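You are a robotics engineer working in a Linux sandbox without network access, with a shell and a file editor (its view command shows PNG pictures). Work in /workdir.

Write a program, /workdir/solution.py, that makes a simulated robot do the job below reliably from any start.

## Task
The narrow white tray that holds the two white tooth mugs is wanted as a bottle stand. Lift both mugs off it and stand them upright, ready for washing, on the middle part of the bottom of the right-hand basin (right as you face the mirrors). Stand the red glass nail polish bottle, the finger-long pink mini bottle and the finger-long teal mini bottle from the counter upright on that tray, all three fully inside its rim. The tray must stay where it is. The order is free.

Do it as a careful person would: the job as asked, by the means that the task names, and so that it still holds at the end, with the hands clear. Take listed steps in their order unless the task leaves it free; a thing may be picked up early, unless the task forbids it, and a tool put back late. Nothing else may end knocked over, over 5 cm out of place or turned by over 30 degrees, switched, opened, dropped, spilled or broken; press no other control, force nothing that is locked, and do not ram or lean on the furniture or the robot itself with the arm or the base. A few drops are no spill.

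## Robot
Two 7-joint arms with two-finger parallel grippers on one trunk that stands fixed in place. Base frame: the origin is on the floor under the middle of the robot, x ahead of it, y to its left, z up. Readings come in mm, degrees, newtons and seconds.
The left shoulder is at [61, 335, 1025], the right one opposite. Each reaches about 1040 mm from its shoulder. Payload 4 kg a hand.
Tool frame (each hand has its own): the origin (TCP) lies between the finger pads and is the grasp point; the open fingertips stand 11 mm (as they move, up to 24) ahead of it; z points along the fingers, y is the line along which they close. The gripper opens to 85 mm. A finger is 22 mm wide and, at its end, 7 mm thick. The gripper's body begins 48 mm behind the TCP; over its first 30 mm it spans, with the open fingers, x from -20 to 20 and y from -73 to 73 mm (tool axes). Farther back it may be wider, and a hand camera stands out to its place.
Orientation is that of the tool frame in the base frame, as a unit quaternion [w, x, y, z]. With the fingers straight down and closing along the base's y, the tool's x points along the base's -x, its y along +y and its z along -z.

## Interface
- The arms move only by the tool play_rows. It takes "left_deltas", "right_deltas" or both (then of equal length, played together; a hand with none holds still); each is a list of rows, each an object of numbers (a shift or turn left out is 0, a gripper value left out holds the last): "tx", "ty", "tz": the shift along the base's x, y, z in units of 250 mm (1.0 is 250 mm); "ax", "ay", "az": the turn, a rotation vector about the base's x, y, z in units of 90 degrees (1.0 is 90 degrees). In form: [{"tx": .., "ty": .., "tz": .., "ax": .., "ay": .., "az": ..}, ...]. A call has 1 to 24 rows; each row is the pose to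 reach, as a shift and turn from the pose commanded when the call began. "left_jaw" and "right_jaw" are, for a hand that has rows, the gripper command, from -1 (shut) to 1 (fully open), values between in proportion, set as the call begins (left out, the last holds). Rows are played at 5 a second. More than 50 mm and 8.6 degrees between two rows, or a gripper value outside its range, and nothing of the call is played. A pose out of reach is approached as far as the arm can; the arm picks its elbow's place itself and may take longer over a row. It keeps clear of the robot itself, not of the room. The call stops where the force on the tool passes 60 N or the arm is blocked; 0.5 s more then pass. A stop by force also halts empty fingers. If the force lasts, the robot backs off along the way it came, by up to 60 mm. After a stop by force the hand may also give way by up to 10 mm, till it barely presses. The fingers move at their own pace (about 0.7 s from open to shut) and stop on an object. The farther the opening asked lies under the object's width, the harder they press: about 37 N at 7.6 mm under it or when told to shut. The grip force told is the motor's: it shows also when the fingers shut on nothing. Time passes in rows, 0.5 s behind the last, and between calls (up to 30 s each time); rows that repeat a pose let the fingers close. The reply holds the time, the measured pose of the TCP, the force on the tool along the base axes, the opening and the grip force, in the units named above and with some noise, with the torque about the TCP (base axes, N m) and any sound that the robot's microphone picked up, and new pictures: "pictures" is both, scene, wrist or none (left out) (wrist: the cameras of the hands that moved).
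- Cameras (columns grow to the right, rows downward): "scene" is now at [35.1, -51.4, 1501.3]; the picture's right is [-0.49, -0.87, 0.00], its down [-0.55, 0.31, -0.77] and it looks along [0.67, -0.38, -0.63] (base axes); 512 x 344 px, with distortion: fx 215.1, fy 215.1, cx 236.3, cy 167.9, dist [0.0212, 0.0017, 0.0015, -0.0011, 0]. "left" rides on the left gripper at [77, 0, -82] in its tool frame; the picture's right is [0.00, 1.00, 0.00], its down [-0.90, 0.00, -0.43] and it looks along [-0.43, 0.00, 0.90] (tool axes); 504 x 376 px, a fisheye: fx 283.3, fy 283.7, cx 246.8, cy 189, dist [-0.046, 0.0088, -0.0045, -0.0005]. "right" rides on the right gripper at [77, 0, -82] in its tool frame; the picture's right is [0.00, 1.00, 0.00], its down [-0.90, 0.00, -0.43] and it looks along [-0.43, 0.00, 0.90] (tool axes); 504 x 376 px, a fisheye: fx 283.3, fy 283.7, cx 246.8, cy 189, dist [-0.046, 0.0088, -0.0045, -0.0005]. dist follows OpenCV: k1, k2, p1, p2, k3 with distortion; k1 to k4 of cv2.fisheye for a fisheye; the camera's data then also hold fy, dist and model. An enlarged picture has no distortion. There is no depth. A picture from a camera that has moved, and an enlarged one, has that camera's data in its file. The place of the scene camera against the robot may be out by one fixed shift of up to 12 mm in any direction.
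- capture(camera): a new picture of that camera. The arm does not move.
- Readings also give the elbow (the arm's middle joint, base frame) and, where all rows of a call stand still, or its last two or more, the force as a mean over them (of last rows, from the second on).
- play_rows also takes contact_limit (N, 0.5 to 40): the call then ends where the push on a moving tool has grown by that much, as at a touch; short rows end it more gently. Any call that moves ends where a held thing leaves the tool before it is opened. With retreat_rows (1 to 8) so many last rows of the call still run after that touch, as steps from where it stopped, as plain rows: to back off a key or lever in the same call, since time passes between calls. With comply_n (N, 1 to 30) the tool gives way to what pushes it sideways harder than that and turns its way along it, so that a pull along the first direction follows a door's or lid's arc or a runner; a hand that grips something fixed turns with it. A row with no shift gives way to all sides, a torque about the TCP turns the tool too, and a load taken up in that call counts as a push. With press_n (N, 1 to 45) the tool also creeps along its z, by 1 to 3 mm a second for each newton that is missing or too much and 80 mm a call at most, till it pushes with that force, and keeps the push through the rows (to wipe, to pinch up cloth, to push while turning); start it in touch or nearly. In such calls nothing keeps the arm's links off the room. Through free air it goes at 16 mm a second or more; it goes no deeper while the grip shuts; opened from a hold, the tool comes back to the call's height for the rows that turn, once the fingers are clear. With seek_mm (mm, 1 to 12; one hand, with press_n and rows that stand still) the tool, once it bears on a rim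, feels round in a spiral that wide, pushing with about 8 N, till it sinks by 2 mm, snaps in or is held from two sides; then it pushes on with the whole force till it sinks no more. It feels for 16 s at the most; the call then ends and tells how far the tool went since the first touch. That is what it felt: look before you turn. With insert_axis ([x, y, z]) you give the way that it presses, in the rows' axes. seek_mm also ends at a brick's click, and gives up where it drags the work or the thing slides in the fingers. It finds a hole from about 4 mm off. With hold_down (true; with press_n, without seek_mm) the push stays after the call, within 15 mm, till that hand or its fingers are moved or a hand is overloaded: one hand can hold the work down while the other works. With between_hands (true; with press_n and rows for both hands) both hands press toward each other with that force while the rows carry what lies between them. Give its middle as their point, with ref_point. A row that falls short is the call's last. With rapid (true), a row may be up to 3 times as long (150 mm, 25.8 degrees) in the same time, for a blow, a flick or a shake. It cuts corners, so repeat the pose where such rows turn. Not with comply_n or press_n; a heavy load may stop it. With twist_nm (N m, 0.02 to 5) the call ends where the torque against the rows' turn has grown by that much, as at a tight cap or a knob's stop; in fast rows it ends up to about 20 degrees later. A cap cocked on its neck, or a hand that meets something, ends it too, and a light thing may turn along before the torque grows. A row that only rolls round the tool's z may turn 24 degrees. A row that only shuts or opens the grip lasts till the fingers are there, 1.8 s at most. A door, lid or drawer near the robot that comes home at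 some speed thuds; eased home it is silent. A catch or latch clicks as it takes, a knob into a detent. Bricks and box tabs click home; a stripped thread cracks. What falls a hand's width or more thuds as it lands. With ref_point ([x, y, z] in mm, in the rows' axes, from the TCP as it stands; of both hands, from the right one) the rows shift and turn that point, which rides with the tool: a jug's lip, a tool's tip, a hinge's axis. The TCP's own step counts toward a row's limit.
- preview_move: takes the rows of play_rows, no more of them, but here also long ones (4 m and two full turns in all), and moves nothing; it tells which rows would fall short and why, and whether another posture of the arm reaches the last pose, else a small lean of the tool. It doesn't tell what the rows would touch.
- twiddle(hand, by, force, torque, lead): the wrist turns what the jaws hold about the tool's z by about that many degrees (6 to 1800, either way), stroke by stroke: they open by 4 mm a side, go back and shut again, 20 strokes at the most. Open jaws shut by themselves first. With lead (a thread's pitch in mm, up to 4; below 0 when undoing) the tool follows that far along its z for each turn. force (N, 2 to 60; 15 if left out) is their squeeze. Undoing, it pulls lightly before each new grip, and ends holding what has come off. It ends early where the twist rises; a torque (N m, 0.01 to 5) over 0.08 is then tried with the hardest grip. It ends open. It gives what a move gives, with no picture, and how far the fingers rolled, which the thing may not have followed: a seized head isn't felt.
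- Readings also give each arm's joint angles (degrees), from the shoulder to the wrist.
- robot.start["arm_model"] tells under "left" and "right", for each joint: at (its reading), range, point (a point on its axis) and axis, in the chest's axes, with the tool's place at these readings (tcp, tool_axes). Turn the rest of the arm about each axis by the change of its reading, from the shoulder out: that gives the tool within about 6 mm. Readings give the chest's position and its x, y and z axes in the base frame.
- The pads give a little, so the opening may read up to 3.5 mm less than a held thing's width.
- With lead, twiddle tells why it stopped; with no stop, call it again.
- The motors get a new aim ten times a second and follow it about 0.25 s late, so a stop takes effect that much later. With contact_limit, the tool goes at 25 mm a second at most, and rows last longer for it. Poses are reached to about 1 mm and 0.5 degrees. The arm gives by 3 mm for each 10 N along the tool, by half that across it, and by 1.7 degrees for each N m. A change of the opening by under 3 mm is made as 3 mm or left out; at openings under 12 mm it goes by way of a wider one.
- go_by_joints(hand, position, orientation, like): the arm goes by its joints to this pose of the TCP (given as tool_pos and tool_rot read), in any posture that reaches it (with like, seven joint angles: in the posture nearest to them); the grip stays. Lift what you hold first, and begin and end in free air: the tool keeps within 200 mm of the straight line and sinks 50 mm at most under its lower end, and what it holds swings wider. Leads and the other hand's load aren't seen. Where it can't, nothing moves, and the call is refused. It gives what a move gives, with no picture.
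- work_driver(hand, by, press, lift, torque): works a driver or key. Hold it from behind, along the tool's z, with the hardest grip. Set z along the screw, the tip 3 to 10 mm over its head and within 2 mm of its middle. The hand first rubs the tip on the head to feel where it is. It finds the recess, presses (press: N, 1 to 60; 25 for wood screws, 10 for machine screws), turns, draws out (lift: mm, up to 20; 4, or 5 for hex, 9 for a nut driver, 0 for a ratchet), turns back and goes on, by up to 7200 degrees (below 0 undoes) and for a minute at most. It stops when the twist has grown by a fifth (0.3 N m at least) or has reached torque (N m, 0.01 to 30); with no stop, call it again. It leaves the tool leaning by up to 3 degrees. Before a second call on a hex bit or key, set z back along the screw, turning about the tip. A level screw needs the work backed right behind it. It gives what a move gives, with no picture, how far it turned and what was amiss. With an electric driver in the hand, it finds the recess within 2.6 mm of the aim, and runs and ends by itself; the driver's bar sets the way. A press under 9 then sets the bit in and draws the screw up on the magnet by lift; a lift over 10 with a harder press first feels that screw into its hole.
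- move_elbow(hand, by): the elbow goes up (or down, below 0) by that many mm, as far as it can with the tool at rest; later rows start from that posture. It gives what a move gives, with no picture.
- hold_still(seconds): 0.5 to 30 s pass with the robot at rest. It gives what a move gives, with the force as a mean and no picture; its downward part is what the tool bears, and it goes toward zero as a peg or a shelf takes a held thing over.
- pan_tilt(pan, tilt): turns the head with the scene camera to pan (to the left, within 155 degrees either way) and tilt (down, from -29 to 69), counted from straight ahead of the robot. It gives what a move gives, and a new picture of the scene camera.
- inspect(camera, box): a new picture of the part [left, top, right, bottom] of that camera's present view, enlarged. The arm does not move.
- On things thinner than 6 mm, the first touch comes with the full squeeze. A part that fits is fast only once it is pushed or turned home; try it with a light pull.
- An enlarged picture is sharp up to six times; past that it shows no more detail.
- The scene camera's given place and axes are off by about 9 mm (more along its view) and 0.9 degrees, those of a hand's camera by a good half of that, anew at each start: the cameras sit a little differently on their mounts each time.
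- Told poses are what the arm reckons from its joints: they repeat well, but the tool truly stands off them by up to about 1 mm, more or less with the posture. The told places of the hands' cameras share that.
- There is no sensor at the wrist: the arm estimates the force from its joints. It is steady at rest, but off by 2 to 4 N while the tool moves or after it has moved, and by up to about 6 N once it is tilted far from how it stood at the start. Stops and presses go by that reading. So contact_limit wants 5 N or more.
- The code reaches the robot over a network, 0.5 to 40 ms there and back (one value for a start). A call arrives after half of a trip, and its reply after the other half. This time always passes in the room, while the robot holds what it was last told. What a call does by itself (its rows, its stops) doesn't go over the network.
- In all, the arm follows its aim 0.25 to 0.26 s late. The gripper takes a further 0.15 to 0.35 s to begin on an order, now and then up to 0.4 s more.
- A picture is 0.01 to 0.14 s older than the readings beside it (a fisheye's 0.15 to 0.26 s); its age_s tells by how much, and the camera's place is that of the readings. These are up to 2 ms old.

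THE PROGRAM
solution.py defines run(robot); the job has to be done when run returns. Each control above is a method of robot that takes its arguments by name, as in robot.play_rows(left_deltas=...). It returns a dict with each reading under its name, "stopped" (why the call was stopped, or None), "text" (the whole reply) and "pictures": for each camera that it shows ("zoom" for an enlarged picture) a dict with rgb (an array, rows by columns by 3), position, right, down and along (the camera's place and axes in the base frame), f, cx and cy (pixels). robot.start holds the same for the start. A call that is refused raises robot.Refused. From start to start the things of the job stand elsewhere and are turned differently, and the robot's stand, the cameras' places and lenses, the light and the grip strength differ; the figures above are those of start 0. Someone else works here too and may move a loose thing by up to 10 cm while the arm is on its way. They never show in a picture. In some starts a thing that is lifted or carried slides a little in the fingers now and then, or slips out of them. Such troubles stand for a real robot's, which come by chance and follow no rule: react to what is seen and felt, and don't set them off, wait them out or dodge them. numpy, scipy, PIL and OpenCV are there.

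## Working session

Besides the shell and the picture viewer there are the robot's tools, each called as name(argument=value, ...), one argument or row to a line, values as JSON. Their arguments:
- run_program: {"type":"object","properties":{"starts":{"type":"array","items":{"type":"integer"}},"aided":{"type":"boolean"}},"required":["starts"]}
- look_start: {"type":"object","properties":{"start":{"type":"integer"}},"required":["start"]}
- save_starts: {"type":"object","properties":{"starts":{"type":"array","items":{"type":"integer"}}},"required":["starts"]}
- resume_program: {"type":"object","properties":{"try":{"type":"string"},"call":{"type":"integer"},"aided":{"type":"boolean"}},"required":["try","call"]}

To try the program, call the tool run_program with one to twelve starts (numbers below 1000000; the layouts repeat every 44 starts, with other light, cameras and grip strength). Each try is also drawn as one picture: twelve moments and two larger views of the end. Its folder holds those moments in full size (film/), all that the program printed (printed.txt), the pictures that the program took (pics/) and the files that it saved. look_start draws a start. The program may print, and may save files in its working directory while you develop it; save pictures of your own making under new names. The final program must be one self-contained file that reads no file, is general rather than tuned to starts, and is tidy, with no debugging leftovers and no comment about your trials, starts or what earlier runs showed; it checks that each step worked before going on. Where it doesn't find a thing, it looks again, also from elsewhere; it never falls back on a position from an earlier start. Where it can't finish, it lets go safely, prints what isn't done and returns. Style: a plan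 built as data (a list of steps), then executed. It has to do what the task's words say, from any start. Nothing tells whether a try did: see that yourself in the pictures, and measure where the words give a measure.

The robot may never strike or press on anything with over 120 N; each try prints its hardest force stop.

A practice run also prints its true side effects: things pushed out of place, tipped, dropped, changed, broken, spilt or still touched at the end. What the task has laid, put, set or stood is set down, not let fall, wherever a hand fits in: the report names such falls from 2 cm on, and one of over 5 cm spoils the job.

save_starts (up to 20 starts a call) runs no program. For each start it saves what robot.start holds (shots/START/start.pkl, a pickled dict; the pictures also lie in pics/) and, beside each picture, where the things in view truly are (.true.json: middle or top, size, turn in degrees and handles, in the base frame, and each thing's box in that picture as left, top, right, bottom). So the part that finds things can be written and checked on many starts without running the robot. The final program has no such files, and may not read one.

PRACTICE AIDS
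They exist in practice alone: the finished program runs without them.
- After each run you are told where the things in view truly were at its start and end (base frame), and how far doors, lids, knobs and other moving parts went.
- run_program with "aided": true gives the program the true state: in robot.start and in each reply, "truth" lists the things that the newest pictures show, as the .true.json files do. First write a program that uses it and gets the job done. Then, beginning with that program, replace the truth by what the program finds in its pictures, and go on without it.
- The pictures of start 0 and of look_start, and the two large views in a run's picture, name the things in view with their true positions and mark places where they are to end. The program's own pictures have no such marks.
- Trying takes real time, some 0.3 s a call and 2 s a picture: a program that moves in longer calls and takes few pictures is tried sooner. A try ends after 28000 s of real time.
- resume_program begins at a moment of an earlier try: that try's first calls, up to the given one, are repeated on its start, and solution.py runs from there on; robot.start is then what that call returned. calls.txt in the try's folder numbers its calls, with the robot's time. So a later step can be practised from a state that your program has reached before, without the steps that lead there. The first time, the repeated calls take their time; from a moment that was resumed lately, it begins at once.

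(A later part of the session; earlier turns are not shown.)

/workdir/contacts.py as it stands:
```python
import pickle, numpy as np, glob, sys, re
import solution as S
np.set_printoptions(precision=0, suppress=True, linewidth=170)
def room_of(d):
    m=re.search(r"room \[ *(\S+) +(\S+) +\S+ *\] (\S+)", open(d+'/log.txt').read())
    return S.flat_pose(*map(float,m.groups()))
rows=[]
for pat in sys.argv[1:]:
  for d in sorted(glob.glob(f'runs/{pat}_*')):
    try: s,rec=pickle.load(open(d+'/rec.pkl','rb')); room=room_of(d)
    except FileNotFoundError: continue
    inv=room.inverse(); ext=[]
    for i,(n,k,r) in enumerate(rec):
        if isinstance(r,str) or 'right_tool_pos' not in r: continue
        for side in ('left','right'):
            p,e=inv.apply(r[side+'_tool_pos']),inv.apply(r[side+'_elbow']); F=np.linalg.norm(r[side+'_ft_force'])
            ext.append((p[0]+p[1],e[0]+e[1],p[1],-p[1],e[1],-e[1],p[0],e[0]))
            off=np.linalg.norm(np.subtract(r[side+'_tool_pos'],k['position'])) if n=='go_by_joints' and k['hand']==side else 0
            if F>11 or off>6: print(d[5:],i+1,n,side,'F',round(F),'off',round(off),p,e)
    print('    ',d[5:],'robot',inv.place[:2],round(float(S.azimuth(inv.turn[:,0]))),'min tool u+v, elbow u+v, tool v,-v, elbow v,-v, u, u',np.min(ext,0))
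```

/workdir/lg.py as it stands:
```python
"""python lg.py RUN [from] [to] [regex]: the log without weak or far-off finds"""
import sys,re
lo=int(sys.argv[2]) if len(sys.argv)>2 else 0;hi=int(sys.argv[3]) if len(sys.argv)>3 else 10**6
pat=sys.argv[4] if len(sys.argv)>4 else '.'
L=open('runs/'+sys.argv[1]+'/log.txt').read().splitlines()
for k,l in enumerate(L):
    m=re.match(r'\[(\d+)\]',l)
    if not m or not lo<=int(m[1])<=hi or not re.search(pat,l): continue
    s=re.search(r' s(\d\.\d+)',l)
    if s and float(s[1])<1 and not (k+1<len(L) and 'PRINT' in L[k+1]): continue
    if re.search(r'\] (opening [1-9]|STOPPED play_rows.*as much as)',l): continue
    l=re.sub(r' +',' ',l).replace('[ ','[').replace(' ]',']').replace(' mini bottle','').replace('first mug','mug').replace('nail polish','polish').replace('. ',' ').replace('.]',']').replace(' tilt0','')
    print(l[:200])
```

run_program(
  starts=[233,1333,1030,1089,1017,1006,1049,1011,1004,1028,1002,1009],
  aided=true,
)

```text
start 233: the program ran to its end; ended at 445 s after 240 calls; force stops 0; side effects: none; picture: runs/040_start233/film.png
truly, at the start (base frame, mm): tooth mug middle [660.0, -537.0, 967.0], turned 135.0 degrees; far basin top [351.0, -514.0, 827.0], turned 135.0 degrees; tooth mug middle [707.0, -489.0, 967.0], turned 135.0 degrees; nail polish middle [185.0, -879.0, 848.0], turned 18.0 degrees; mug tray middle [684.0, -512.0, 931.0], turned 135.0 degrees; mini body lotion bottle middle [91.0, -835.0, 859.0], turned 16.0 degrees; mug tray top [684.0, -512.0, 929.0], turned 135.0 degrees; mini shampoo bottle middle [40.0, -865.0, 859.0], turned 20.0 degrees; far tap lever middle [482.0, -652.0, 1051.0], turned to -0.0 degrees (shut 0.0, open 25.0); far basin pop-up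 plug middle [378.0, -541.0, 843.0], slid to -9.0 (shut -9.0, open 3.0); hand towel middle [720.0, -496.0, 1220.0], its own corners [[770.0, -488.0, 982.0], [629.0, -553.0, 996.0], [807.0, -462.0, 1235.0], [674.0, -402.0, 1240.0]], 8% lying open; cleaning rag middle [588.0, -263.0, 825.0], its own corners [[666.0, -310.0, 816.0], [551.0, -201.0, 816.0], [517.0, -238.0, 816.0], [633.0, -334.0, 816.0]], 53% lying open
truly, at the end (base frame, mm): tooth mug middle [302.0, -613.0, 864.0], turned 155.0 degrees; far basin top [351.0, -514.0, 827.0], turned 135.0 degrees; tooth mug middle [310.0, -527.0, 864.0], turned 48.0 degrees; nail polish middle [650.0, -537.0, 964.0], turned 58.0 degrees; mug tray middle [685.0, -512.0, 931.0], turned 135.0 degrees; mini body lotion bottle middle [709.0, -473.0, 975.0], turned 144.0 degrees; mug tray top [685.0, -512.0, 929.0], turned 135.0 degrees; mini shampoo bottle middle [687.0, -519.0, 975.0], turned 130.0 degrees; squeegee middle [376.0, -830.0, 1016.0], turned 143.0 degrees; hair dryer button middle [-112.0, -997.0, 868.0], slid to -0.0 (shut 0.0, open 2.0)
truly, parts that move: far tap lever turns from 0 (shut) to 25 (open) degrees: -0 at the start, -0 to -0 on the way, -0 at the end; far basin pop-up plug slides from -9 (shut) to 3 (open) mm: -9 at the start, -9 to -9 on the way, -9 at the end; mirror door turns from 0 (shut) to 100 (open) degrees: 0 at the start, 0 to 0 on the way, 0 at the end; hair dryer button slides from 0 (shut) to 2 (open) mm: -0 at the start, -0 to -0 on the way, -0 at the end; near tap lever turns from 0 (shut) to 25 (open) degrees: -0 at the start, -0 to -0 on the way, -0 at the end; near basin pop-up plug slides from -9 (shut) to 3 (open) mm: -9 at the start, -9 to -9 on the way, -9 at the end
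[240] Everything is in place.
calls 240 real 626s

start 1333: the program ran to its end; ended at 414 s after 222 calls; force stops 0; side effects: none; picture: runs/040_start1333/film.png
truly, at the start (base frame, mm): tooth mug middle [660.0, -537.0, 967.0], turned 135.0 degrees; far basin top [351.0, -514.0, 827.0], turned 135.0 degrees; tooth mug middle [707.0, -489.0, 967.0], turned 135.0 degrees; nail polish middle [185.0, -879.0, 848.0], turned 18.0 degrees; mug tray middle [684.0, -512.0, 931.0], turned 135.0 degrees; mini body lotion bottle middle [91.0, -835.0, 859.0], turned 16.0 degrees; mug tray top [684.0, -512.0, 929.0], turned 135.0 degrees; mini shampoo bottle middle [40.0, -865.0, 859.0], turned 20.0 degrees; far tap lever middle [482.0, -652.0, 1051.0], turned to -0.0 degrees (shut 0.0, open 25.0); hand towel middle [720.0, -496.0, 1220.0], its own corners [[770.0, -488.0, 982.0], [629.0, -553.0, 996.0], [807.0, -462.0, 1235.0], [674.0, -402.0, 1240.0]], 8% lying open; far basin pop-up plug middle [378.0, -541.0, 843.0], slid to -9.0 (shut -9.0, open 3.0); cleaning rag middle [588.0, -263.0, 825.0], its own corners [[666.0, -310.0, 816.0], [551.0, -201.0, 816.0], [517.0, -238.0, 816.0], [633.0, -334.0, 816.0]], 53% lying open; mirror door middle [428.0, -687.0, 1552.0], turned to 0.0 degrees (shut 0.0, open 100.0)
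truly, at the end (base frame, mm): tooth mug middle [297.0, -615.0, 864.0], turned 144.0 degrees; far basin top [351.0, -514.0, 827.0], turned 135.0 degrees; tooth mug middle [306.0, -528.0, 864.0], turned 55.0 degrees; nail polish middle [653.0, -536.0, 964.0], turned 59.0 degrees; mug tray middle [685.0, -512.0, 931.0], turned 135.0 degrees; mini body lotion bottle middle [710.0, -472.0, 975.0], turned 116.0 degrees; mug tray top [685.0, -512.0, 929.0], turned 135.0 degrees; mini shampoo bottle middle [689.0, -516.0, 975.0], turned 131.0 degrees; squeegee middle [376.0, -830.0, 1016.0], turned 143.0 degrees; hair dryer button middle [-112.0, -997.0, 868.0], slid to -0.0 (shut 0.0, open 2.0)
truly, parts that move: far tap lever turns from 0 (shut) to 25 (open) degrees: -0 at the start, -0 to -0 on the way, -0 at the end; far basin pop-up plug slides from -9 (shut) to 3 (open) mm: -9 at the start, -9 to -9 on the way, -9 at the end; mirror door turns from 0 (shut) to 100 (open) degrees: 0 at the start, 0 to 0 on the way, 0 at the end; hair dryer button slides from 0 (shut) to 2 (open) mm: -0 at the start, -0 to -0 on the way, -0 at the end; near tap lever turns from 0 (shut) to 25 (open) degrees: -0 at the start, -0 to -0 on the way, -0 at the end; near basin pop-up plug slides from -9 (shut) to 3 (open) mm: -9 at the start, -9 to -9 on the way, -9 at the end
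[222] Everything is in place.
calls 222 real 643s

start 1030: the program ran to its end; ended at 458 s after 251 calls; force stops 0; side effects: none; picture: runs/040_start1030/film.png
truly, at the start (base frame, mm): tooth mug middle [469.0, 713.0, 967.0], turned 89.0 degrees; far basin top [479.0, 458.0, 827.0], turned -135.0 degrees; tooth mug middle [536.0, 712.0, 967.0], turned 89.0 degrees; nail polish middle [897.0, 197.0, 848.0], turned 134.0 degrees; mug tray middle [504.0, 712.0, 931.0], turned 89.0 degrees; mini body lotion bottle middle [824.0, 84.0, 859.0], turned -2.0 degrees; mug tray top [504.0, 712.0, 929.0], turned 89.0 degrees; mini shampoo bottle middle [774.0, 314.0, 859.0], turned 165.0 degrees; far tap lever middle [616.0, 588.0, 1051.0], turned to -0.0 degrees (shut 0.0, open 25.0); far basin pop-up plug middle [505.0, 484.0, 843.0], slid to -9.0 (shut -9.0, open 3.0); hand towel middle [460.0, 826.0, 1220.0], its own corners [[452.0, 876.0, 982.0], [515.0, 740.0, 996.0], [426.0, 913.0, 1235.0], [367.0, 780.0, 1239.0]], 8% lying open; cleaning rag middle [227.0, 694.0, 825.0], its own corners [[275.0, 772.0, 816.0], [165.0, 657.0, 816.0], [202.0, 623.0, 816.0], [299.0, 739.0, 816.0]], 53% lying open; squeegee middle [795.0, 482.0, 1016.0], turned -127.0 degrees
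truly, at the end (base frame, mm): tooth mug middle [575.0, 408.0, 864.0], turned 69.0 degrees; far basin top [479.0, 458.0, 827.0], turned -135.0 degrees; tooth mug middle [491.0, 410.0, 864.0], turned -13.0 degrees; nail polish middle [461.0, 709.0, 964.0], turned -143.0 degrees; mug tray middle [504.0, 712.0, 931.0], turned 89.0 degrees; mini body lotion bottle middle [549.0, 719.0, 975.0], turned 90.0 degrees; mug tray top [504.0, 712.0, 929.0], turned 89.0 degrees; mini shampoo bottle middle [502.0, 712.0, 975.0], turned 148.0 degrees; big flush button middle [212.0, -561.0, 1044.0], slid to -0.0 (shut 0.0, open 5.0); cleaning rag middle [227.0, 694.0, 825.0], its own corners [[275.0, 772.0, 816.0], [165.0, 657.0, 816.0], [202.0, 623.0, 816.0], [299.0, 739.0, 816.0]], 53% lying open; toilet roll middle [377.0, -504.0, 794.0], turned 0.0 degrees; near tap lever middle [127.0, 1076.0, 1051.0], turned to -0.0 degrees (shut 0.0, open 25.0); near basin pop-up plug middle [17.0, 972.0, 843.0], slid to -9.0 (shut -9.0, open 3.0); small flush button middle [99.0, -561.0, 1044.0], slid to -0.0 (shut 0.0, open 5.0)
truly, parts that move: far tap lever turns from 0 (shut) to 25 (open) degrees: -0 at the start, -0 to -0 on the way, -0 at the end; far basin pop-up plug slides from -9 (shut) to 3 (open) mm: -9 at the start, -9 to -9 on the way, -9 at the end; big flush button slides from 0 (shut) to 5 (open) mm: -0 at the start, -0 to -0 on the way, -0 at the end; small flush button slides from 0 (shut) to 5 (open) mm: -0 at the start, -0 to -0 on the way, -0 at the end; hair dryer button slides from 0 (shut) to 2 (open) mm: -0 at the start, -0 to -0 on the way, -0 at the end; mirror door turns from 0 (shut) to 100 (open) degrees: 0 at the start, 0 to 0 on the way, 0 at the end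; near tap lever turns from 0 (shut) to 25 (open) degrees: -0 at the start, -0 to -0 on the way, -0 at the end; near basin pop-up plug slides from -9 (shut) to 3 (open) mm: -9 at the start, -9 to -9 on the way, -9 at the end
[251] Everything is in place.
calls 251 real 589s

start 1089: the program ran to its end; ended at 433 s after 252 calls; force stops 0; side effects: none; picture: runs/040_start1089/film.png
truly, at the start (base frame, mm): tooth mug middle [484.0, 644.0, 967.0], turned -142.0 degrees; far basin top [479.0, 387.0, 827.0], turned -135.0 degrees; tooth mug middle [443.0, 697.0, 967.0], turned -142.0 degrees; nail polish middle [866.0, 19.0, 848.0], turned -15.0 degrees; mug tray middle [462.0, 672.0, 931.0], turned -142.0 degrees; mini body lotion bottle middle [728.0, 194.0, 859.0], turned 165.0 degrees; mug tray top [462.0, 672.0, 929.0], turned -142.0 degrees; mini shampoo bottle middle [856.0, 87.0, 859.0], turned -126.0 degrees; far tap lever middle [616.0, 517.0, 1051.0], turned to -0.0 degrees (shut 0.0, open 25.0); hand towel middle [461.0, 755.0, 1220.0], its own corners [[452.0, 806.0, 982.0], [523.0, 665.0, 998.0], [426.0, 843.0, 1235.0], [367.0, 709.0, 1239.0]], 9% lying open; far basin pop-up plug middle [506.0, 414.0, 843.0], slid to -9.0 (shut -9.0, open 3.0); squeegee middle [795.0, 411.0, 1016.0], turned -127.0 degrees; cleaning rag middle [227.0, 623.0, 825.0], its own corners [[275.0, 701.0, 816.0], [165.0, 587.0, 816.0], [202.0, 552.0, 816.0], [299.0, 668.0, 816.0]], 53% lying open
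truly, at the end (base frame, mm): tooth mug middle [577.0, 333.0, 864.0], turned 136.0 degrees; far basin top [479.0, 387.0, 827.0], turned -135.0 degrees; tooth mug middle [494.0, 339.0, 864.0], turned 162.0 degrees; nail polish middle [468.0, 678.0, 964.0], turned 29.0 degrees; mug tray middle [462.0, 672.0, 931.0], turned -142.0 degrees; mini body lotion bottle middle [424.0, 702.0, 975.0], turned 149.0 degrees; mug tray top [462.0, 672.0, 929.0], turned -142.0 degrees; mini shampoo bottle middle [482.0, 630.0, 975.0], turned -11.0 degrees; near tap lever middle [127.0, 1006.0, 1051.0], turned to -0.0 degrees (shut 0.0, open 25.0); big flush button middle [212.0, -632.0, 1044.0], slid to -0.0 (shut 0.0, open 5.0); near basin pop-up plug middle [18.0, 902.0, 843.0], slid to -9.0 (shut -9.0, open 3.0); cleaning rag middle [227.0, 623.0, 825.0], its own corners [[275.0, 701.0, 816.0], [165.0, 587.0, 816.0], [202.0, 552.0, 816.0], [299.0, 668.0, 816.0]], 53% lying open; toilet roll middle [377.0, -575.0, 794.0], turned 0.0 degrees; hand soap pump middle [20.0, 1136.0, 1081.0], slid to -0.0 (shut 0.0, open 13.0); hand towel middle [461.0, 759.0, 1220.0], its own corners [[451.0, 763.0, 982.0], [517.0, 743.0, 988.0], [405.0, 859.0, 1242.0], [474.0, 679.0, 1230.0]], 8% lying open
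truly, parts that move: far tap lever turns from 0 (shut) to 25 (open) degrees: -0 at the start, -0 to -0 on the way, -0 at the end; far basin pop-up plug slides from -9 (shut) to 3 (open) mm: -9 at the start, -9 to -9 on the way, -9 at the end; near basin pop-up plug slides from -9 (shut) to 3 (open) mm: -9 at the start, -9 to -9 on the way, -9 at the end; near tap lever turns from 0 (shut) to 25 (open) degrees: -0 at the start, -0 to -0 on the way, -0 at the end; hand soap pump slides from 0 (shut) to 13 (open) mm: -0 at the start, -0 to -0 on the way, -0 at the end; hair dryer button slides from 0 (shut) to 2 (open) mm: -0 at the start, -0 to -0 on the way, -0 at the end; big flush button slides from 0 (shut) to 5 (open) mm: -0 at the start, -0 to -0 on the way, -0 at the end; small flush button slides from 0 (shut) to 5 (open) mm: -0 at the start, -0 to -0 on the way, -0 at the end
[252] Everything is in place.
calls 252 real 596s

start 1017: the program ran to its end; ended at 515 s after 296 calls; force stops 0; side effects: none; picture: runs/040_start1017/film.png
truly, at the start (base frame, mm): tooth mug middle [881.0, 160.0, 967.0], turned -15.0 degrees; far basin top [662.0, -15.0, 827.0], turned 180.0 degrees; tooth mug middle [864.0, 96.0, 967.0], turned -15.0 degrees; nail polish middle [626.0, -408.0, 848.0], turned -149.0 degrees; mug tray middle [872.0, 127.0, 931.0], turned -15.0 degrees; mini body lotion bottle middle [593.0, -333.0, 859.0], turned -127.0 degrees; mug tray top [872.0, 127.0, 929.0], turned -15.0 degrees; mini shampoo bottle middle [808.0, -382.0, 859.0], turned 141.0 degrees; far basin pop-up plug middle [700.0, -15.0, 843.0], slid to -9.0 (shut -9.0, open 3.0); cleaning rag middle [652.0, 330.0, 825.0], its own corners [[740.0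, 351.0, 816.0], [582.0, 348.0, 816.0], [584.0, 297.0, 816.0], [734.0, 311.0, 816.0]], 53% lying open; far tap lever middle [851.0, -20.0, 1051.0], turned to -0.0 degrees (shut 0.0, open 25.0)
truly, at the end (base frame, mm): tooth mug middle [640.0, -59.0, 864.0], turned -107.0 degrees; far basin top [662.0, -15.0, 827.0], turned 180.0 degrees; tooth mug middle [692.0, -126.0, 864.0], turned -64.0 degrees; nail polish middle [891.0, 168.0, 964.0], turned -143.0 degrees; mug tray middle [872.0, 127.0, 931.0], turned -15.0 degrees; mini body lotion bottle middle [870.0, 81.0, 975.0], turned -81.0 degrees; mug tray top [872.0, 127.0, 929.0], turned -15.0 degrees; mini shampoo bottle middle [862.0, 130.0, 975.0], turned 88.0 degrees
truly, parts that move: far basin pop-up plug slides from -9 (shut) to 3 (open) mm: -9 at the start, -9 to -9 on the way, -9 at the end; far tap lever turns from 0 (shut) to 25 (open) degrees: -0 at the start, -0 to -0 on the way, -0 at the end; mirror door turns from 0 (shut) to 100 (open) degrees: 0 at the start, 0 to 0 on the way, 0 at the end; hair dryer button slides from 0 (shut) to 2 (open) mm: -0 at the start, -0 to -0 on the way, -0 at the end
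[296] Everything is in place.
calls 296 real 619s

start 1006: the program ran to its end; ended at 395 s after 225 calls; force stops 0; side effects: none; picture: runs/040_start1006/film.png
truly, at the start (base frame, mm): tooth mug middle [857.0, -48.0, 967.0], turned -87.0 degrees; far basin top [612.0, -165.0, 827.0], turned 180.0 degrees; tooth mug middle [790.0, -52.0, 967.0], turned -87.0 degrees; nail polish middle [648.0, -701.0, 848.0], turned -20.0 degrees; mug tray middle [822.0, -50.0, 931.0], turned -87.0 degrees; mini body lotion bottle middle [699.0, -664.0, 859.0], turned -139.0 degrees; mini shampoo bottle middle [727.0, -585.0, 859.0], turned 42.0 degrees; near basin pop-up plug middle [650.0, 525.0, 843.0], slid to -9.0 (shut -9.0, open 3.0); near tap lever middle [801.0, 521.0, 1051.0], turned to -0.0 degrees (shut 0.0, open 25.0)
truly, at the end (base frame, mm): tooth mug middle [587.0, -213.0, 864.0], turned 173.0 degrees; far basin top [612.0, -165.0, 827.0], turned 180.0 degrees; tooth mug middle [640.0, -275.0, 864.0], turned -122.0 degrees; nail polish middle [867.0, -54.0, 964.0], turned 13.0 degrees; mug tray middle [822.0, -50.0, 931.0], turned -87.0 degrees; mini body lotion bottle middle [821.0, -39.0, 975.0], turned -151.0 degrees; mug tray top [822.0, -50.0, 929.0], turned -87.0 degrees; mini shampoo bottle middle [780.0, -62.0, 975.0], turned 140.0 degrees
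truly, parts that move: near basin pop-up plug slides from -9 (shut) to 3 (open) mm: -9 at the start, -9 to -9 on the way, -9 at the end; near tap lever turns from 0 (shut) to 25 (open) degrees: -0 at the start, -0 to -0 on the way, -0 at the end; far tap lever turns from 0 (shut) to 25 (open) degrees: -0 at the start, -0 to -0 on the way, -0 at the end; far basin pop-up plug slides from -9 (shut) to 3 (open) mm: -9 at the start, -9 to -9 on the way, -9 at the end; mirror door turns from 0 (shut) to 100 (open) degrees: 0 at the start, 0 to 0 on the way, 0 at the end; hair dryer button slides from 0 (shut) to 2 (open) mm: -0 at the start, -0 to -0 on the way, -0 at the end
[225] Everything is in place.
calls 225 real 484s

start 1049: the program ran to its end; ended at 428 s after 232 calls; force stops 0; side effects: none; picture: runs/040_start1049/film.png
truly, at the start (base frame, mm): tooth mug middle [845.0, -192.0, 967.0], turned -178.0 degrees; far basin top [612.0, -265.0, 827.0], turned 180.0 degrees; tooth mug middle [843.0, -125.0, 967.0], turned -178.0 degrees; nail polish middle [564.0, -744.0, 848.0], turned 64.0 degrees; mug tray middle [844.0, -157.0, 931.0], turned -178.0 degrees; mini body lotion bottle middle [629.0, -583.0, 859.0], turned 98.0 degrees; mug tray top [844.0, -157.0, 929.0], turned -178.0 degrees; mini shampoo bottle middle [628.0, -689.0, 859.0], turned 25.0 degrees; cleaning rag middle [602.0, 80.0, 825.0], its own corners [[690.0, 101.0, 816.0], [532.0, 98.0, 816.0], [534.0, 47.0, 816.0], [684.0, 61.0, 816.0]], 53% lying open; far basin pop-up plug middle [650.0, -265.0, 843.0], slid to -9.0 (shut -9.0, open 3.0)
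truly, at the end (base frame, mm): tooth mug middle [650.0, -375.0, 864.0], turned 139.0 degrees; far basin top [612.0, -265.0, 827.0], turned 180.0 degrees; tooth mug middle [594.0, -311.0, 864.0], turned 82.0 degrees; nail polish middle [852.0, -200.0, 964.0], turned 74.0 degrees; mug tray middle [844.0, -157.0, 931.0], turned -178.0 degrees; mini body lotion bottle middle [850.0, -114.0, 975.0], turned 68.0 degrees; mug tray top [844.0, -157.0, 929.0], turned -178.0 degrees; mini shampoo bottle middle [831.0, -159.0, 975.0], turned 55.0 degrees
truly, parts that move: far basin pop-up plug slides from -9 (shut) to 3 (open) mm: -9 at the start, -9 to -9 on the way, -9 at the end; far tap lever turns from 0 (shut) to 25 (open) degrees: -0 at the start, -0 to -0 on the way, -0 at the end; near tap lever turns from 0 (shut) to 25 (open) degrees: -0 at the start, -0 to -0 on the way, -0 at the end; near basin pop-up plug slides from -9 (shut) to 3 (open) mm: -9 at the start, -9 to -9 on the way, -9 at the end; hair dryer button slides from 0 (shut) to 2 (open) mm: -0 at the start, -0 to -0 on the way, -0 at the end; mirror door turns from 0 (shut) to 100 (open) degrees: 0 at the start, 0 to 0 on the way, 0 at the end
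[232] Everything is in place.
calls 232 real 542s

start 1011: the program ran to its end; ended at 424 s after 229 calls; force stops 0; side effects: none; picture: runs/040_start1011/film.png
truly, at the start (base frame, mm): tooth mug middle [843.0, 84.0, 967.0], turned -82.0 degrees; far basin top [612.0, -115.0, 827.0], turned 180.0 degrees; tooth mug middle [776.0, 75.0, 967.0], turned -82.0 degrees; nail polish middle [535.0, -489.0, 848.0], turned 16.0 degrees; mug tray middle [808.0, 80.0, 931.0], turned -82.0 degrees; mini body lotion bottle middle [595.0, -445.0, 859.0], turned -22.0 degrees; mug tray top [808.0, 80.0, 929.0], turned -82.0 degrees; mini shampoo bottle middle [714.0, -623.0, 859.0], turned -13.0 degrees; near basin pop-up plug middle [650.0, 575.0, 843.0], slid to -9.0 (shut -9.0, open 3.0); near tap lever middle [801.0, 571.0, 1051.0], turned to -0.0 degrees (shut 0.0, open 25.0); hand soap pump middle [818.0, 739.0, 1081.0], slid to -0.0 (shut 0.0, open 13.0); hand soap dispenser middle [822.0, 747.0, 992.0], turned -30.0 degrees; soap tray middle [822.0, 772.0, 931.0], turned 180.0 degrees
truly, at the end (base frame, mm): tooth mug middle [590.0, -161.0, 864.0], turned -162.0 degrees; far basin top [612.0, -115.0, 827.0], turned 180.0 degrees; tooth mug middle [645.0, -223.0, 864.0], turned -143.0 degrees; nail polish middle [814.0, 73.0, 964.0], turned 34.0 degrees; mug tray middle [808.0, 80.0, 931.0], turned -82.0 degrees; mini body lotion bottle middle [853.0, 94.0, 975.0], turned -64.0 degrees; mini shampoo bottle middle [760.0, 83.0, 975.0], turned 75.0 degrees
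truly, parts that move: near basin pop-up plug slides from -9 (shut) to 3 (open) mm: -9 at the start, -9 to -9 on the way, -9 at the end; near tap lever turns from 0 (shut) to 25 (open) degrees: -0 at the start, -0 to -0 on the way, -0 at the end; hand soap pump slides from 0 (shut) to 13 (open) mm: -0 at the start, -0 to -0 on the way, -0 at the end; far tap lever turns from 0 (shut) to 25 (open) degrees: -0 at the start, -0 to -0 on the way, -0 at the end; far basin pop-up plug slides from -9 (shut) to 3 (open) mm: -9 at the start, -9 to -9 on the way, -9 at the end; mirror door turns from 0 (shut) to 100 (open) degrees: 0 at the start, 0 to 0 on the way, 0 at the end; hair dryer button slides from 0 (shut) to 2 (open) mm: -0 at the start, -0 to -0 on the way, -0 at the end
[229] Everything is in place.
calls 229 real 595s

start 1004: the program ran to its end; ended at 411 s after 221 calls; force stops 0; side effects: none; picture: runs/040_start1004/film.png
truly, at the start (base frame, mm): tooth mug middle [831.0, 217.0, 967.0], turned -19.0 degrees; far basin top [612.0, 35.0, 827.0], turned -180.0 degrees; tooth mug middle [810.0, 154.0, 967.0], turned -19.0 degrees; nail polish middle [552.0, -428.0, 848.0], turned -147.0 degrees; mug tray middle [820.0, 184.0, 931.0], turned -19.0 degrees; mini body lotion bottle middle [713.0, -462.0, 859.0], turned -153.0 degrees; mug tray top [820.0, 184.0, 929.0], turned -19.0 degrees; mini shampoo bottle middle [694.0, -368.0, 859.0], turned -145.0 degrees
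truly, at the end (base frame, mm): tooth mug middle [583.0, -12.0, 864.0], turned -128.0 degrees; far basin top [612.0, 35.0, 827.0], turned -180.0 degrees; tooth mug middle [639.0, -75.0, 864.0], turned -39.0 degrees; nail polish middle [844.0, 222.0, 964.0], turned -86.0 degrees; mug tray middle [820.0, 184.0, 931.0], turned -19.0 degrees; mini body lotion bottle middle [816.0, 136.0, 975.0], turned -172.0 degrees; mug tray top [820.0, 184.0, 929.0], turned -19.0 degrees; mini shampoo bottle middle [814.0, 187.0, 975.0], turned -103.0 degrees
truly, parts that move: far tap lever turns from 0 (shut) to 25 (open) degrees: -0 at the start, -0 to -0 on the way, -0 at the end; far basin pop-up plug slides from -9 (shut) to 3 (open) mm: -9 at the start, -9 to -9 on the way, -9 at the end; mirror door turns from 0 (shut) to 100 (open) degrees: 0 at the start, 0 to 0 on the way, 0 at the end; hair dryer button slides from 0 (shut) to 2 (open) mm: -0 at the start, -0 to -0 on the way, -0 at the end; vacuum button slides from 0 (shut) to 2 (open) mm: -0 at the start, -0 to -0 on the way, -0 at the end; near tap lever turns from 0 (shut) to 25 (open) degrees: -0 at the start, -0 to -0 on the way, -0 at the end; near basin pop-up plug slides from -9 (shut) to 3 (open) mm: -9 at the start, -9 to -9 on the way, -9 at the end
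[221] Everything is in place.
calls 221 real 542s

start 1028: the program ran to its end; ended at 470 s after 256 calls; force stops 0; side effects: none; picture: runs/040_start1028/film.png
truly, at the start (base frame, mm): tooth mug middle [808.0, 190.0, 967.0], turned 163.0 degrees; far basin top [612.0, 35.0, 827.0], turned 180.0 degrees; tooth mug middle [828.0, 254.0, 967.0], turned 163.0 degrees; nail polish middle [657.0, -455.0, 848.0], turned -28.0 degrees; mug tray middle [818.0, 224.0, 931.0], turned 163.0 degrees; mini body lotion bottle middle [711.0, -309.0, 859.0], turned 8.0 degrees; mug tray top [818.0, 224.0, 929.0], turned 163.0 degrees; mini shampoo bottle middle [592.0, -277.0, 859.0], turned 17.0 degrees
truly, at the end (base frame, mm): tooth mug middle [647.0, -73.0, 864.0], turned 62.0 degrees; far basin top [612.0, 35.0, 827.0], turned 180.0 degrees; tooth mug middle [590.0, -11.0, 864.0], turned 57.0 degrees; nail polish middle [812.0, 225.0, 964.0], turned 6.0 degrees; mug tray middle [818.0, 224.0, 931.0], turned 163.0 degrees; mini body lotion bottle middle [839.0, 265.0, 975.0], turned 91.0 degrees; mug tray top [818.0, 224.0, 929.0], turned 163.0 degrees; mini shampoo bottle middle [814.0, 177.0, 975.0], turned -40.0 degrees
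truly, parts that move: far tap lever turns from 0 (shut) to 25 (open) degrees: -0 at the start, -0 to -0 on the way, -0 at the end; far basin pop-up plug slides from -9 (shut) to 3 (open) mm: -9 at the start, -9 to -9 on the way, -9 at the end; mirror door turns from 0 (shut) to 100 (open) degrees: 0 at the start, 0 to 0 on the way, 0 at the end; hair dryer button slides from 0 (shut) to 2 (open) mm: -0 at the start, -0 to -0 on the way, -0 at the end; near tap lever turns from 0 (shut) to 25 (open) degrees: -0 at the start, -0 to -0 on the way, -0 at the end
[256] Everything is in place.
calls 256 real 628s

start 1002: the program ran to its end; ended at 374 s after 220 calls; force stops 0; side effects: none; picture: runs/040_start1002/film.png
truly, at the start (base frame, mm): tooth mug middle [796.0, 84.0, 967.0], turned 15.0 degrees; far basin top [612.0, -165.0, 827.0], turned 180.0 degrees; tooth mug middle [813.0, 19.0, 967.0], turned 15.0 degrees; nail polish middle [575.0, -698.0, 848.0], turned 151.0 degrees; mug tray middle [805.0, 50.0, 931.0], turned 15.0 degrees; mini body lotion bottle middle [587.0, -530.0, 859.0], turned -119.0 degrees; mug tray top [805.0, 50.0, 929.0], turned 15.0 degrees; mini shampoo bottle middle [647.0, -638.0, 859.0], turned -174.0 degrees; near basin pop-up plug middle [650.0, 525.0, 843.0], slid to -9.0 (shut -9.0, open 3.0); near tap lever middle [801.0, 521.0, 1051.0], turned to -0.0 degrees (shut 0.0, open 25.0)
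truly, at the end (base frame, mm): tooth mug middle [586.0, -211.0, 864.0], turned -55.0 degrees; far basin top [612.0, -165.0, 827.0], turned 180.0 degrees; tooth mug middle [643.0, -274.0, 864.0], turned -7.0 degrees; nail polish middle [810.0, 54.0, 964.0], turned -115.0 degrees; mug tray middle [805.0, 50.0, 931.0], turned 15.0 degrees; mini body lotion bottle middle [806.0, 3.0, 975.0], turned -135.0 degrees; mug tray top [805.0, 50.0, 929.0], turned 15.0 degrees; mini shampoo bottle middle [780.0, 92.0, 975.0], turned -79.0 degrees
truly, parts that move: near basin pop-up plug slides from -9 (shut) to 3 (open) mm: -9 at the start, -9 to -9 on the way, -9 at the end; near tap lever turns from 0 (shut) to 25 (open) degrees: -0 at the start, -0 to -0 on the way, -0 at the end; far tap lever turns from 0 (shut) to 25 (open) degrees: -0 at the start, -0 to -0 on the way, -0 at the end; far basin pop-up plug slides from -9 (shut) to 3 (open) mm: -9 at the start, -9 to -9 on the way, -9 at the end; mirror door turns from 0 (shut) to 100 (open) degrees: 0 at the start, 0 to 0 on the way, 0 at the end; hair dryer button slides from 0 (shut) to 2 (open) mm: -0 at the start, -0 to -0 on the way, -0 at the end; hand soap pump slides from 0 (shut) to 13 (open) mm: -0 at the start, -0 to -0 on the way, -0 at the end; big flush button slides from 0 (shut) to 5 (open) mm: -0 at the start, -0 to -0 on the way, -0 at the end
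[220] Everything is in place.
calls 220 real 506s

start 1009: the program ran to its end; ended at 410 s after 222 calls; force stops 0; side effects: none; picture: runs/040_start1009/film.png
truly, at the start (base frame, mm): tooth mug middle [797.0, 70.0, 967.0], turned 22.0 degrees; far basin top [612.0, -165.0, 827.0], turned 180.0 degrees; tooth mug middle [822.0, 8.0, 967.0], turned 22.0 degrees; nail polish middle [675.0, -595.0, 848.0], turned -134.0 degrees; mug tray middle [810.0, 38.0, 931.0], turned 22.0 degrees; mini body lotion bottle middle [629.0, -503.0, 859.0], turned 144.0 degrees; mug tray top [810.0, 38.0, 929.0], turned 22.0 degrees; mini shampoo bottle middle [620.0, -659.0, 859.0], turned -1.0 degrees; near basin pop-up plug middle [650.0, 525.0, 843.0], slid to -9.0 (shut -9.0, open 3.0); near tap lever middle [801.0, 521.0, 1051.0], turned to -0.0 degrees (shut 0.0, open 25.0)
truly, at the end (base frame, mm): tooth mug middle [638.0, -274.0, 864.0], turned 31.0 degrees; far basin top [612.0, -165.0, 827.0], turned 180.0 degrees; tooth mug middle [583.0, -212.0, 864.0], turned -58.0 degrees; nail polish middle [820.0, 41.0, 964.0], turned -70.0 degrees; mug tray middle [810.0, 38.0, 931.0], turned 22.0 degrees; mini body lotion bottle middle [782.0, 73.0, 975.0], turned 128.0 degrees; mug tray top [810.0, 38.0, 929.0], turned 22.0 degrees; mini shampoo bottle middle [820.0, -9.0, 975.0], turned 2.0 degrees
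truly, parts that move: near basin pop-up plug slides from -9 (shut) to 3 (open) mm: -9 at the start, -9 to -9 on the way, -9 at the end; near tap lever turns from 0 (shut) to 25 (open) degrees: -0 at the start, -0 to -0 on the way, -0 at the end; far tap lever turns from 0 (shut) to 25 (open) degrees: -0 at the start, -0 to -0 on the way, -0 at the end; far basin pop-up plug slides from -9 (shut) to 3 (open) mm: -9 at the start, -9 to -9 on the way, -9 at the end; mirror door turns from 0 (shut) to 100 (open) degrees: 0 at the start, 0 to 0 on the way, 0 at the end; hair dryer button slides from 0 (shut) to 2 (open) mm: -0 at the start, -0 to -0 on the way, -0 at the end
[222] Everything is in place.
calls 222 real 542s
```

```bash
cd /workdir; python summ.py 040; python contacts.py 040 | grep -v robot; grep -h "refit\|room" runs/040*/log.txt | cut -c1-110 | head -24; python lg.py 040_start1089 0 260 "TAKE|LEAVE" | cut -c1-200
```

```text
040_start233 margins [10, 10, 15] mugs [[35, -105], [-20, -38]] [] slides [('136', '-1.   0.8  4.2')]
040_start1002 margins [12, 10, 7] mugs [[-26, -46], [31, -109]] [] slides []
040_start1004 margins [7, 9, 14] mugs [[-29, -47], [27, -110]] [] slides []
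040_start1006 margins [9, 10, 11] mugs [[-25, -48], [28, -110]] [] slides [('193', '-4.3  0.2  4.9'), ('196', '-4.3  0.1  5. '), ('200', '-6.5 -0.1  6.6')]
040_start1009 margins [7, 8, 10] mugs [[26, -109], [-29, -47]] [] slides []
040_start1011 margins [10, 10, 10] mugs [[-22, -46], [33, -108]] [] slides []
040_start1017 margins [9, 11, 11] mugs [[-22, -44], [30, -111]] [] slides []
040_start1028 margins [11, 12, 11] mugs [[35, -108], [-22, -46]] [] slides []
040_start1030 margins [11, 12, 21] mugs [[33, -103], [-25, -42]] [] slides []
040_start1049 margins [10, 14, 8] mugs [[38, -110], [-18, -46]] [] slides []
040_start1089 margins [9, 9, 11] mugs [[31, -107], [-23, -45]] [] slides []
040_start1333 margins [12, 10, 15] mugs [[33, -110], [-22, -42]] [] slides []
[6] refit [-5.8  5.1  0. ] 1.44 1.00
[6] room [ 611.2 -166.3    0. ] 0.28 TRUE at [  0.8   1.3 827. ] yaw 180.0
[6] refit [-9.9 -1.8  0. ] 0.06 1.05
[6] room [608.6  33.5   0. ] -0.18 TRUE at [  3.4   1.5 827. ] yaw -180.0
[6] refit [-4.1  5.8  0. ] -0.02 1.02
[6] room [ 612.6 -168.6    0. ] -0.35 TRUE at [ -0.6   3.6 827. ] yaw 180.0
[6] refit [3.1 3.6 0. ] -1.04 0.99
[6] room [ 609.1 -165.3    0. ] -0.26 TRUE at [  2.9   0.4 827. ] yaw 180.0
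[6] refit [3.1 2.3 0. ] 0.42 1.03
[6] room [ 614.5 -115.9    0. ] 0.24 TRUE at [ -2.5   0.9 827. ] yaw 180.0
[6] refit [-9.1  3.4  0. ] -1.34 0.95
[6] room [665.  -18.5   0. ] -0.95 TRUE at [ -3.1   3.4 827. ] yaw 180.0
[6] refit [ 6.7 -1.8  0. ] 0.35 1.01
[6] room [617.3  34.2   0. ] 0.27 TRUE at [ -5.3   0.8 827. ] yaw 180.0
[6] refit [0.4 8.1 0. ] 0.08 1.03
[6] room [476.6 462.    0. ] 45.64 TRUE at [ -1.1  -4.5 827. ] yaw -135.0
[6] refit [0.1 6.3 0. ] 1.02 0.90
[6] room [ 618.3 -266.6    0. ] 1.13 TRUE at [ -6.3   1.8 827. ] yaw 180.0
[6] refit [-2.3  0.6  0. ] -0.75 1.00
[6] room [482. 389.   0.] 43.84 TRUE at [ -3.5   0.7 827. ] yaw -135.0
[6] refit [-8.7 -0.1  0. ] -0.58 0.96
[6] room [ 354.6 -516.1    0. ] -45.29 TRUE at [ -4.1  -1.1 827. ] yaw 135.0
[6] refit [ 7.3 -4.1  0. ] 0.21 0.96
[6] room [ 356.5 -514.2    0. ] -44.29 TRUE at [ -4.1  -3.7 827. ] yaw 135.0
[21] TAKE mug left sur4 t27u h5 c4.6 at[180.9 157.9 1001.8] empty[-30, -3, 58, -59, -5, 116] loaded[0, 0, 22, -108, -62, 72]
[46] LEAVE mug [30 -108 827] left sur4 t27u h-75 c2.4 at[4.2 -109 899.3] empty[-8, 29, 58, -15, 57, 116] loaded[0, 0, 60, 0, 0, 130]
[55] TAKE second mug left sur4 t27u h-15 c8.9 at[193.5 277.2 1001.8] empty[-29, 8, 58, -119, 8, 78] loaded[0, 0, 22, -108, -62, 72]
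[79] LEAVE second mug [-26 -45 827] left sur4 t27u h-75 c2.9 at[-3.3 -32.7 899.3] empty[-8, 28, 58, -15, 57, 116] loaded[0, 0, 60, 0, 0, 130]
[94] TAKE polish left sur0 t54u h-20 c1.9 at[20 -531.1 878] empty[-49, 18, 38, -99, 36, 76] loaded[0, 0, 60, -68, 25, 113]
[119] LEAVE polish [187.6 216.7 929] left sur0 t54u h24 c3.2 at[187.3 216.6 994.4] empty[-48, -22, 38, -96, -44, 76] loaded[0, 0, 22, -108, -62, 72]
[133] TAKE pink left sur9 t8o h-90 c23.6 at[42.1 -303.3 914.5] empty[0, 9, 64, 0, 18, 129] loaded[0, 0, 60, 0, 0, 130]
[159] LEAVE pink [-10 65 827] left sur9 t8o h-150 c4.7 at[-4.5 68.2 928.2] empty[8, 5, 64, 16, 9, 129] loaded[0, 0, 60, 11, 6, 149]
[169] TAKE pink left sur0 t46u h-110 c1.8 at[-10.9 65.4 882] empty[16, 44, 45, 16, 44, 125] loaded[0, 0, 60, 0, 0, 130]
[194] LEAVE pink [175.4 263.8 929] left sur0 t46u h-66 c7.7 at[175.3 263.9 984.4] empty[-19, 43, 45, -109, 43, 65] loaded[0, 0, 22, -108, -62, 72]
[207] TAKE teal left sur0 t46o h-50 c0.7 at[60.2 -475.3 868] empty[-30, 36, 45, -60, 72, 90] loaded[0, 0, 60, 0, 0, 130]
[232] LEAVE teal [166.6 172.8 929] left sur0 t46o h64 c2.7 at[166.6 172.8 983.8] empty[-20, -42, 45, -110, -42, 65] loaded[0, 0, 22, -122, -26, 72]
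```

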